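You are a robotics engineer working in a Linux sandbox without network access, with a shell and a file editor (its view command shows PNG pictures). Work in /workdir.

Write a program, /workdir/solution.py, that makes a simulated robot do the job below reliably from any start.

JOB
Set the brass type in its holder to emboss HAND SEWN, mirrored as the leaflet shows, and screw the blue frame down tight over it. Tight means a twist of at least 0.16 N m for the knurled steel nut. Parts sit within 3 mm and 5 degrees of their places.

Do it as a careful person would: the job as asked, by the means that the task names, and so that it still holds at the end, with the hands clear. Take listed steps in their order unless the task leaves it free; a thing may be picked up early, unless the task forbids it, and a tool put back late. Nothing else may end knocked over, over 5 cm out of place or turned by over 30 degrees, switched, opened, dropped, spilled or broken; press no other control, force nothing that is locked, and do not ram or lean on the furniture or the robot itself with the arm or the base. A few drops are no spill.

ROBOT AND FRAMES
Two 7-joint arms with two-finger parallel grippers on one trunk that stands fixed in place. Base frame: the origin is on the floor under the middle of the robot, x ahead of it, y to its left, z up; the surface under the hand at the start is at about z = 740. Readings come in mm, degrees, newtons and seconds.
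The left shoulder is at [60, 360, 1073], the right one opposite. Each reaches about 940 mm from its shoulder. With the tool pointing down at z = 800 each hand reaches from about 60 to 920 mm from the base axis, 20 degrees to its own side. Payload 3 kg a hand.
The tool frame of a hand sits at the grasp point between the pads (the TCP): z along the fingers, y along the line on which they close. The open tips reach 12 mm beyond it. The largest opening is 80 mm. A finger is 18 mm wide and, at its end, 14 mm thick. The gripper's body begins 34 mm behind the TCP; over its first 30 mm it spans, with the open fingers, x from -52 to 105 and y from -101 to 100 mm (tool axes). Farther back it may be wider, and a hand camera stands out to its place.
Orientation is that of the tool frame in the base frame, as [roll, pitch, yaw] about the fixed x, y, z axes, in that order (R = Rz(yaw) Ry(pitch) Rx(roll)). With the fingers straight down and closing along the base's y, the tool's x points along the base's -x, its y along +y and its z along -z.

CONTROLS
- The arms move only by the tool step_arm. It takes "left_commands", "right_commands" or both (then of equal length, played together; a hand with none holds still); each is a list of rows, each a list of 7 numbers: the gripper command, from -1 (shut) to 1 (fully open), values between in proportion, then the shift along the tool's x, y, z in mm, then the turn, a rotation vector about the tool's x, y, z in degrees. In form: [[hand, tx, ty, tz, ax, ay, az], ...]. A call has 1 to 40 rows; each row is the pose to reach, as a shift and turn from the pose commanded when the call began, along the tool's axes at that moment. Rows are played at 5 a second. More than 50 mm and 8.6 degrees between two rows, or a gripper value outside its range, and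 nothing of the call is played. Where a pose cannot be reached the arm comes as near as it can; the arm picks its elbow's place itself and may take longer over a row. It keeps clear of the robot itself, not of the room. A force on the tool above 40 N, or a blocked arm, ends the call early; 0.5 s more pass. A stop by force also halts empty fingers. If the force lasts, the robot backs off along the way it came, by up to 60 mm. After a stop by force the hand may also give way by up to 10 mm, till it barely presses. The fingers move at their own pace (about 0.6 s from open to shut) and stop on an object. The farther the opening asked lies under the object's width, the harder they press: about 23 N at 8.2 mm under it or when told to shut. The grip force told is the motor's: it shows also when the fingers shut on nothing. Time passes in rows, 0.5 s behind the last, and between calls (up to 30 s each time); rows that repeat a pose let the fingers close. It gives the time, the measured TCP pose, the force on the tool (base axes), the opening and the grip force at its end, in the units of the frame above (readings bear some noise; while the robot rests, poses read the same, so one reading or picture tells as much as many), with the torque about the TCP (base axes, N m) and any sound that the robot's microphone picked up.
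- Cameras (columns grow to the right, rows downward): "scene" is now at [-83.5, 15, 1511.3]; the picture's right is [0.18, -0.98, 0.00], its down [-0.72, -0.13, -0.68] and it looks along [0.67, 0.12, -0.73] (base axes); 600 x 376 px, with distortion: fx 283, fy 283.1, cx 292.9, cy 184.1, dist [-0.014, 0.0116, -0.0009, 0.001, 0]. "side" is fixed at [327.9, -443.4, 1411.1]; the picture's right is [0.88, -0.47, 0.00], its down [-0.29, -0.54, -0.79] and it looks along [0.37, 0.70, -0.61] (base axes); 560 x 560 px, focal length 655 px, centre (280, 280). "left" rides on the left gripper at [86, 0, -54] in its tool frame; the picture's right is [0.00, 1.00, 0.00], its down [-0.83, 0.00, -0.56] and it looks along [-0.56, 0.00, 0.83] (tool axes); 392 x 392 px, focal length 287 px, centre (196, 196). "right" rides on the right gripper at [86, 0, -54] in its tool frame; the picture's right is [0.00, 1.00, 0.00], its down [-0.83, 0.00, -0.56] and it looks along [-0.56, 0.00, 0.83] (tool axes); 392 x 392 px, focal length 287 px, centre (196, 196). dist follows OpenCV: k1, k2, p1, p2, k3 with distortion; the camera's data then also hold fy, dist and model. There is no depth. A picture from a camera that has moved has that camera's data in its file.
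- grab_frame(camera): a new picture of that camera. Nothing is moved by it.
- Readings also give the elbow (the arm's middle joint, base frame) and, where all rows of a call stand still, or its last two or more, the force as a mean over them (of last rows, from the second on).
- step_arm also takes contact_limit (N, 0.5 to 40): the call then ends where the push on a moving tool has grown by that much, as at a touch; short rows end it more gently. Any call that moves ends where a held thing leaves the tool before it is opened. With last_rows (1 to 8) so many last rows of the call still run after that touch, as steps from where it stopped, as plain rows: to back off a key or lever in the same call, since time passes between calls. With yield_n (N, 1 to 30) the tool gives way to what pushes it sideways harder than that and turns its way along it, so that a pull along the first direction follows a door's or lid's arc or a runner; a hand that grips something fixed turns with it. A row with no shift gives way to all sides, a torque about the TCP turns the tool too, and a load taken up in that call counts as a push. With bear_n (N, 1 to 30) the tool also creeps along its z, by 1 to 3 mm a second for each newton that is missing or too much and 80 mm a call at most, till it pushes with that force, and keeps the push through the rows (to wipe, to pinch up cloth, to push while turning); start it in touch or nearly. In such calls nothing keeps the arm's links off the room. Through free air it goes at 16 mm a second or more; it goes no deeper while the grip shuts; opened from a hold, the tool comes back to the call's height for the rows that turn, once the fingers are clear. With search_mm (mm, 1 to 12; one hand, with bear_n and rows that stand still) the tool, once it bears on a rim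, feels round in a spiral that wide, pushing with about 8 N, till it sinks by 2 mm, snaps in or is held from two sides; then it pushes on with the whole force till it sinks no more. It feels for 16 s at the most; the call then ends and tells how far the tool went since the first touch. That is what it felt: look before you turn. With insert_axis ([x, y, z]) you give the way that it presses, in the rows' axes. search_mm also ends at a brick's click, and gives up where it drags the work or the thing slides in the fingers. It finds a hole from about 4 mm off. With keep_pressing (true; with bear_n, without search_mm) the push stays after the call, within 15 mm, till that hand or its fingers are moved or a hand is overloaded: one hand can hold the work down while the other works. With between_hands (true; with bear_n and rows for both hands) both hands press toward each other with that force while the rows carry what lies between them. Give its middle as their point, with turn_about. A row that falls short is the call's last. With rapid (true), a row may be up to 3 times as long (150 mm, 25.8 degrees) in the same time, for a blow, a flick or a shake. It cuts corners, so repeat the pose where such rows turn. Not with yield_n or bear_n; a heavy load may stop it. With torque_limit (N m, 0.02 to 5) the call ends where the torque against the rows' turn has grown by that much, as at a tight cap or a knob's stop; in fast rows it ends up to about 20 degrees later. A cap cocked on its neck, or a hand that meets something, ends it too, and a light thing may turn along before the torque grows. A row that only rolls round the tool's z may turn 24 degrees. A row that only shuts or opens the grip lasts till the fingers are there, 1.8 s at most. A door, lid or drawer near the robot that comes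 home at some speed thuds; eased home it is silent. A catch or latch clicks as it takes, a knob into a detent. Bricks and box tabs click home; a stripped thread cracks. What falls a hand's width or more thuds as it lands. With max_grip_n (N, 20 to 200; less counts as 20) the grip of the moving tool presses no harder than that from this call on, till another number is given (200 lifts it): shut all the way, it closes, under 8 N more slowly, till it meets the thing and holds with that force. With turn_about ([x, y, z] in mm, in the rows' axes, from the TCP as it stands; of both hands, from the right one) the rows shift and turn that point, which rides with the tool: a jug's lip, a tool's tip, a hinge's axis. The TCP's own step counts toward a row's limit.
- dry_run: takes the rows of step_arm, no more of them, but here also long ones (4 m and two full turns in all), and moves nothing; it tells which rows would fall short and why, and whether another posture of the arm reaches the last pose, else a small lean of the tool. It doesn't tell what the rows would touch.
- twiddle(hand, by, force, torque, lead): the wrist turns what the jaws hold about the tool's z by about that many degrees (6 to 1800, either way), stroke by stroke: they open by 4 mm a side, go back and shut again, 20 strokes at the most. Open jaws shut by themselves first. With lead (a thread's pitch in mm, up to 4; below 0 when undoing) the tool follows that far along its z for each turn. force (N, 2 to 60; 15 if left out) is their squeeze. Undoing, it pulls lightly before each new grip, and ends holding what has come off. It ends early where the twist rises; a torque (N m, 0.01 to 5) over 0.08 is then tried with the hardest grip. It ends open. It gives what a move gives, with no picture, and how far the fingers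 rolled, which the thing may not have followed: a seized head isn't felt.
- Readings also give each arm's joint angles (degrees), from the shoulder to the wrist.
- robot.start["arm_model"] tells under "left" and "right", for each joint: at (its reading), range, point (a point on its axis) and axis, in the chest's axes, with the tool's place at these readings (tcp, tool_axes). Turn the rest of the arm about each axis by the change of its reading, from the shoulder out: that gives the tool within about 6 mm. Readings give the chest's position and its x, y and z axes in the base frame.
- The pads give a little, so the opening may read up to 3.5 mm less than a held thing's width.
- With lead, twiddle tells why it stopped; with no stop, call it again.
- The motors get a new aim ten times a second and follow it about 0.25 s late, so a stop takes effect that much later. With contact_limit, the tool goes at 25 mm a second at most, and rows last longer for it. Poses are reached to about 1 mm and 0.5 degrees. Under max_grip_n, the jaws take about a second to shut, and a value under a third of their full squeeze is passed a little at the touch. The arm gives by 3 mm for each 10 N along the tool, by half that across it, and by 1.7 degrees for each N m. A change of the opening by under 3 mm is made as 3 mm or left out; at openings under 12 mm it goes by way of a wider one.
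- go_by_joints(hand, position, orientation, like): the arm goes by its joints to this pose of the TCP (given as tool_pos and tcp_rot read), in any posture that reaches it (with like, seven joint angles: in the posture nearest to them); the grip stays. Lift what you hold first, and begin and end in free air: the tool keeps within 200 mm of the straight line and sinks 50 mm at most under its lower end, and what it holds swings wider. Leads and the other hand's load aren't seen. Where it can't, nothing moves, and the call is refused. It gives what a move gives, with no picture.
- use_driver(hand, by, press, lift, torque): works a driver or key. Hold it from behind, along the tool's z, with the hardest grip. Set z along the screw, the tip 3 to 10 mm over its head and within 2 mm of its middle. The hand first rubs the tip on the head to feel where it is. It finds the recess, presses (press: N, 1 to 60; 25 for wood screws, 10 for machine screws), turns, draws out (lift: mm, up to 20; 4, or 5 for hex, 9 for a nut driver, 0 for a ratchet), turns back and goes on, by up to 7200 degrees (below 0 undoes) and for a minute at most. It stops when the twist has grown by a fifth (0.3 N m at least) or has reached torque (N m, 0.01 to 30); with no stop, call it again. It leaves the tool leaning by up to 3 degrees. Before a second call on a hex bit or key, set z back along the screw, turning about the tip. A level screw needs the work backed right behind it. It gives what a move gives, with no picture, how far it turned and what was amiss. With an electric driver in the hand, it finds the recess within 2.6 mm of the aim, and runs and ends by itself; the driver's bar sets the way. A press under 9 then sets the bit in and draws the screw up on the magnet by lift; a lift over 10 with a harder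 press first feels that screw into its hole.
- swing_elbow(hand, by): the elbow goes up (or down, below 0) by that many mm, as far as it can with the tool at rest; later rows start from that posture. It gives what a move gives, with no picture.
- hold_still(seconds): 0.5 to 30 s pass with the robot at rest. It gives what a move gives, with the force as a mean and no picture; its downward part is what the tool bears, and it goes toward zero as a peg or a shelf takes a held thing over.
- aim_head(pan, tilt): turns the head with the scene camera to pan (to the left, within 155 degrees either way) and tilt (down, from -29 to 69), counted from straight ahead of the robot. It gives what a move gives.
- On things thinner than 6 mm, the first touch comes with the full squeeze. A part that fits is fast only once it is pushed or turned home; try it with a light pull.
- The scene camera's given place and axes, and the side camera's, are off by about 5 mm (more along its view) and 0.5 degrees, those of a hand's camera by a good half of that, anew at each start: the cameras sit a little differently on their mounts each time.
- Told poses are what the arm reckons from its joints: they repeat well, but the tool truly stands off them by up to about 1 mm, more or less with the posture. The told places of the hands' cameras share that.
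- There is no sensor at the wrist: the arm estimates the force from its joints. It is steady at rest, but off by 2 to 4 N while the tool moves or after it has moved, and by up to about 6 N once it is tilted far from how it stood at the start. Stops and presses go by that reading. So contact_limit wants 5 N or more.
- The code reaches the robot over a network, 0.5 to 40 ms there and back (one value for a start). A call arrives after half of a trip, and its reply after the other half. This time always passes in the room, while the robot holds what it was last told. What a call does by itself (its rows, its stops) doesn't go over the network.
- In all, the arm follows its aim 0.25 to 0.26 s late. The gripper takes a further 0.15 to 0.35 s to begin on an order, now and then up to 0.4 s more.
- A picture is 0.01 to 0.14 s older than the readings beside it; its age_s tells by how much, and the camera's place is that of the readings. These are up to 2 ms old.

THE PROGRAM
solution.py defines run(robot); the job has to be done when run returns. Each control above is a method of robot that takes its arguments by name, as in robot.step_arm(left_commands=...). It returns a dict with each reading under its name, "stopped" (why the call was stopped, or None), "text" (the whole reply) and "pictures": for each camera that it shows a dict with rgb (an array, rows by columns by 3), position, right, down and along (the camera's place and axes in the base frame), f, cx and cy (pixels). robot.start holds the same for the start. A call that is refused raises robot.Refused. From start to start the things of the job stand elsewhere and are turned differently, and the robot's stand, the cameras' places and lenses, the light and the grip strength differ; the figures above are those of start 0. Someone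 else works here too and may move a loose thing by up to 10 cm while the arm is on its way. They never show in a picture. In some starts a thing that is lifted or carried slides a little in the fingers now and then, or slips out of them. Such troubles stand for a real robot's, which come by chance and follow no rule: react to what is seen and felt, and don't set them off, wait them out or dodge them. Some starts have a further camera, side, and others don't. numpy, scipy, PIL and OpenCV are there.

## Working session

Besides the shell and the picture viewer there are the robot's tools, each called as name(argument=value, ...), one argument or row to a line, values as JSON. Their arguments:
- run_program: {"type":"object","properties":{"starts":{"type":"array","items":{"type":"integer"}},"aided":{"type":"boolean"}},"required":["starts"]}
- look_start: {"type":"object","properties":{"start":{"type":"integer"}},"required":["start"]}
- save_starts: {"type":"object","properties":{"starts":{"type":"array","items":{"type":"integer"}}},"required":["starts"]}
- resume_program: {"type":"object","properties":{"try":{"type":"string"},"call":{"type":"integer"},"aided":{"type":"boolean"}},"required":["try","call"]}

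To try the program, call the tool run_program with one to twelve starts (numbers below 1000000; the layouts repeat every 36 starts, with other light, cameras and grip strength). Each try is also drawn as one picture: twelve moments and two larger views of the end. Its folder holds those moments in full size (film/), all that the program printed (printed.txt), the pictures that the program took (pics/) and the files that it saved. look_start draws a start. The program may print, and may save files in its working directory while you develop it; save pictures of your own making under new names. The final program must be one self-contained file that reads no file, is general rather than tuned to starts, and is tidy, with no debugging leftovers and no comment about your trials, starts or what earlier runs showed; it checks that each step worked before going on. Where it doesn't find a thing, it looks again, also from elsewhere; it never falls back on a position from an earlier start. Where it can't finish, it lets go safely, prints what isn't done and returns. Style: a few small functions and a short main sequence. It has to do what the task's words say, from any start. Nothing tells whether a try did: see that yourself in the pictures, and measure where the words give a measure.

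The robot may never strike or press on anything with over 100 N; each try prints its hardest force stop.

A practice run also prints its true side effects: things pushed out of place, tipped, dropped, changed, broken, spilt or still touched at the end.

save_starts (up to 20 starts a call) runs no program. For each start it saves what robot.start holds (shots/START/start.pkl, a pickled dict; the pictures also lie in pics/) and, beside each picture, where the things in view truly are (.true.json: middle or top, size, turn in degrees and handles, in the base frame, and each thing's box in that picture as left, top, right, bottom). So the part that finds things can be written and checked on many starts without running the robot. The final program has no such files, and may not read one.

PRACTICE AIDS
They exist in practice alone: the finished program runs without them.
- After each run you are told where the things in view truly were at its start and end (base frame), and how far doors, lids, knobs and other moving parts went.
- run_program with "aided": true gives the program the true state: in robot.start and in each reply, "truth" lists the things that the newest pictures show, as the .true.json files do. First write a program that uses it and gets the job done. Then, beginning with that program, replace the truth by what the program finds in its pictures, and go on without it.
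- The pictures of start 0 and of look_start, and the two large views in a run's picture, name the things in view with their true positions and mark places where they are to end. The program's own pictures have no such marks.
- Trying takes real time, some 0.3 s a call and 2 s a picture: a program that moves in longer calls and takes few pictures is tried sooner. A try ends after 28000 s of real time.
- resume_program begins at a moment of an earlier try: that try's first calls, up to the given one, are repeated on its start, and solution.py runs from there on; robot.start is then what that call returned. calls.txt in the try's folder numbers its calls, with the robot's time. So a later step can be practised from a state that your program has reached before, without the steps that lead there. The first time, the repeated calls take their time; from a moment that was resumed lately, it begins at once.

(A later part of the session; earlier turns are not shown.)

```bash
cd /workdir && for r in 007 009; do awk '/^def run/,0' runs/${r}_start0/solution.py | cut -c1-220; cut -c1-330 runs/${r}_start0/log.txt | head -14; done
```

```text
def run(robot):
    b=B(robot); h='left'; b.grip[h]=-1
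    H=np.array([718.8,249.1,740]); RH=Rz(-92)
    def tr():
        r=b.snap(h); log('    ',[(t['name'][:9],t['centre'],t['yaw'],t['tilt']) for t in r['truth'] if t['centre'][2]>757 and 'nut' in t['name'] or 'holder' in t['name']])
    def call(tag,rows,**kw):
        b.last=robot.step_arm(left_commands=rows,**kw); b.rep(h,tag); b.cmd[h]=b.pose(h)
    q=H+RH@[-128.5,0,37+14]
    for d in ((0,0),(1,0),(-1,0),(0,1),(0,-1),(.5,-.5)):
        b.move(h,q+[*d,4],DOWN,hold=3); b.servo(h,q+[*d,4],DOWN,1,hold=2); b.move(h,q+[*d,-5],step=1,contact_limit=6,tag=f'down{d}')
    b.move(h,q+[1.5,1.5,2],DOWN,hold=3)
    call('search',[[-1,0,0,0,0,0,0]]*10,bear_n=10,search_mm=3); log(b.last['text'].split('\n')[-3:]); tr()
    call('back',[[-1,0,0,0,0,0,-20*k] for k in range(1,6)],bear_n=6); tr()
    call('turn',[[-1,0,0,0,0,0,15*k] for k in range(1,12)],bear_n=6,torque_limit=.15); tr()
    call('turn',[[-1,0,0,0,0,0,15*k] for k in range(1,12)],bear_n=6,torque_limit=.15); tr()
    call('pull',[[-1,0,0,-.5*k,0,0,0] for k in range(1,7)]+[[-1,0,0,-3,0,0,0]]*3); tr()
    call('unpull',[[-1,0,0,1.5,0,0,0]]*3)
    for k in range(4):
        b.last=robot.twiddle(hand=h,by=1440,force=15,torque=0.22,lead=0.8); b.rep(h,'twiddle'); tr()
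        if b.last['stopped']: break
    log(b.last['text'])
    b.cmd[h]=b.pose(h); b.move(h,b.cmd[h][0]+[0,0,60],grip=0,hold=2); tr()
    b.save()
move left [722.9 377.4 795.7] err [-0.38 -0.12  0.7 ] [ 0.3  0.2 -0. ] F [0.0, 0.4, -1.2] T [-0.07, 0.0, -0.11] w 21.1 22.8 None t 200.7 
  srv left [724.1 377.6 794.5] err [ 0.43 -0.04  0.2 ] [ 0.1  0.3 -0. ] F [-0.8, -1.1, -0.2] T [0.06, -0.05, -0.02] w 21.1 22.5 None t 201.8 
      -> [ 0.82  0.08 -0.5 ] [-0.2  0.1  0. ]
down(0, 0) left [723.7 377.2 787.9] err [ 0.42 -0.32  1.9 ] [ 0.2  0.3 -0. ] F [-0.8, -2.5, 0.6] T [0.18, 0.05, 0.05] w 21.1 23.1 None t 204.2 
move left [724.6 377.7 795.8] err [0.32 0.18 0.8 ] [0.3 0.  0. ] F [0.7, -1.8, -0.9] T [0.02, 0.03, -0.12] w 21.1 22.6 None t 205.5 
  srv left [724.4 377.8 794.6] err [0.43 0.46 0.4 ] [ 0.1 -0.1  0. ] F [-0.2, -0.5, -1.1] T [-0.16, -0.02, -0.11] w 21.1 23.1 None t 206.6 
      -> [ 0.12  0.28 -0.4 ] [-0.2 -0.1 -0. ]
down(1, 0) left [723.8 377.5 789.9] err [-0.48 -0.02  3.9 ] [0.1 0.  0. ] F [-2.2, -1.8, -0.7] T [-0.01, -0.08, -0.03] w 20.7 23.0 stopped in row 8 (left hand): the force on the tool changed by as much as was asked; the commanded pose now lies on the row's line, as far along as the tool got t 208.8 
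move left [723.1 377.3 795.2] err [ 0.82 -0.22  0.2 ] [-0.2 -0.1 -0. ] F [-0.2, -1.0, -0.4] T [-0.12, -0.07, -0.19] w 20.7 22.6 None t 210.1 
  srv left [721.8 378.  795.3] err [0.33 0.26 0.5 ] [ 0.1 -0.1 -0. ] F [0.7, -1.1, -0.8] T [-0.11, 0.06, -0.12] w 20.7 22.7 None t 211.2 
      -> [-0.48  0.48  0.3 ] [0.3 0.  0. ]
down(-1, 0) left [722.6 377.3 788. ] err [ 0.32 -0.22  2.  ] [ 0.1  0.  -0. ] F [-1.0, -2.0, 0.3] T [-0.05, -0.13, -0.12] w 20.7 22.9 stopped in row 9 (left hand): the force on the tool changed by as much as was asked; the commanded pose now lies on the row's line, as far along as the tool got t 213.5 
move left [723.4 378.6 795.4] err [0.12 0.08 0.4 ] [0.3 0.  0. ] F [-0.8, -1.2, -1.2] T [-0.04, -0.06, -0.12] w 20.7 22.6 None t 214.8 
  srv left [723.4 378.9 794.9] err [0.23 0.46 0.3 ] [ 0.1 -0.1  0. ] F [-0.6, -1.3, -0.1] T [0.01, -0.06, -0.15] w 20.7 23.2 None t 215.9 
def run(robot):
    b=B(robot); h='left'; b.grip[h]=-1
    H=np.array([718.8,249.1,740]); RH=Rz(-92)
    def tr():
        r=b.snap(h); log('    ',[(t['centre'],t['yaw']) for t in r['truth'] if t['centre'][2]>757 and 'nut' in t['name'] or 'holder' in t['name']])
    def call(tag,rows,**kw):
        b.last=robot.step_arm(left_commands=rows,**kw); b.rep(h,tag+' yaw %.1f'%(b.last['left_tcp_rot'][2])); b.cmd[h]=b.pose(h)
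    q=H+RH@[-128.5,0,37+14]; q[0]-=.4
    b.move(h,q+[0,0,4],Rz(60)@DOWN,hold=3); b.servo(h,q+[0,0,4],Rz(60)@DOWN,1,hold=2); b.move(h,q+[0,0,-5],step=1,contact_limit=6,tag='down'); tr()
    call('turn',[[-1,0,0,.06*k,0,0,20*k] for k in range(1,10)],bear_n=4); tr()
    z=b.pose(h)[0][2]; o=28/40-1
    b.grip[h]=o; b.move(h,b.cmd[h][0],hold=2)
    def back():
        call('open',[[o,0,0,0,0,0,0]]*2)
        A=(60-(b.last['left_tcp_rot'][2]-180))%360
        call('back',[[o,0,0,0,0,0,-A*j/9] for j in range(1,10)]+[[o,0,0,0,0,0,-A]]*2)
        b.move(h,[q[0],q[1],z],Rz(60)@DOWN,hold=1,tag='fix')
        call('shut',[[-1,0,0,0,0,0,0]]*2)
    for k in range(16):
        back()
        call('turn',[[-1,0,0,.45*j/12,0,0,15*j] for j in range(1,13)],torque_limit=.35); st=b.last['stopped']; tr()
        z-=.45
        if st: break
    b.last=robot.hold_still(seconds=1); b.rep(h,'hold')
    back()
    for k in range(5):
        call('more',[[-1,0,0,0,0,0,j] for j in (1,2,3,4,4,4)]); tr()
    back()
    call('more',[[-1,0,0,0,0,0,2*j] for j in range(1,20)],torque_limit=.25); tr()
    back()
    call('more',[[-1,0,0,0,0,0,3*j] for j in range(1,30)]); tr()
    log(b.last['text'])
    call('open',[[o,0,0,0,0,0,0]]*2); tr()
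    b.move(h,b.cmd[h][0]+[0,0,60],hold=2); tr()
    b.save()
move left [723.4 377.3 795.3] err [ 0.52 -0.22  0.3 ] [0.1  0.17 0.1 ] F [0.1, -0.5, -1.2] T [-0.17, 0.02, 0.07] w 21.1 22.8 None t 202.1 
  srv left [722.7 377.7 794.9] err [ 0.33 -0.04  0.2 ] [0.2  0.35 0.1 ] F [0.3, -0.8, 0.0] T [-0.09, 0.0, 0.06] w 21.1 23.5 None t 203.2 
      -> [-0.18  0.18 -0.1 ] [0.1  0.17 0.  ]
down left [722.6 377.7 787.8] err [-0.28  0.18  1.8 ] [0.2  0.35 0.2 ] F [-0.4, -1.8, -0.1] T [0.04, -0.09, 0.03] w 21.1 22.5 stopped in row 9 (left hand): the force on the tool changed by as much as was asked; the commanded pose now lies on the row's line, as far along as the tool got t 205.6 
     [([766.0, 247.0, 758.0], -92.0), ([722.0, 377.0, 779.0], 9.0)]
turn yaw 59.8 left [721.7 376.1 787.3] F [-7.6, -2.2, 4.7] T [-0.16, 0.12, -0.1] w 21.1 23.2 None t 208.4 
     [([766.0, 247.0, 758.0], -92.0), ([722.0, 377.0, 779.0], -170.0)]
move left [721.7 376.1 787.3] err [0. 0. 0.] [-0.05 -0.09 -0.1 ] F [0.7, -0.1, -0.4] T [-0.13, 0.11, -0.11] w 28.1 0.1 None t 210.6 
open yaw 59.7 left [721.7 376.1 787.3] F [0.7, -0.3, -0.4] T [-0.11, 0.1, -0.12] w 28.1 0.1 None t 211.5 
back yaw -119.4 left [723.  377.4 785.7] F [0.6, 0.3, 0.2] T [-0.17, -0.01, 0.04] w 28.1 0.1 None t 214.2 
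fix left [722.9 377.6 787.1] err [ 0.02  0.08 -0.2 ] [ 0.05  0.09 -0.3 ] F [0.0, -1.5, 0.0] T [0.0, -0.03, 0.02] w 28.1 0.1 None t 215.2 
shut yaw -120.3 left [722.7 377.7 787.1] F [-1.1, -0.1, 0.3] T [-0.05, 0.02, 0.05] w 21.1 22.7 None t 216.5 
turn yaw 59.1 left [722.  376.1 786.7] F [-3.2, -4.0, -1.2] T [0.08, 0.15, -0.18] w 21.1 23.4 None t 219.4 
     [([766.0, 247.0, 758.0], -92.0), ([722.0, 377.0, 778.0], 9.0)]
```

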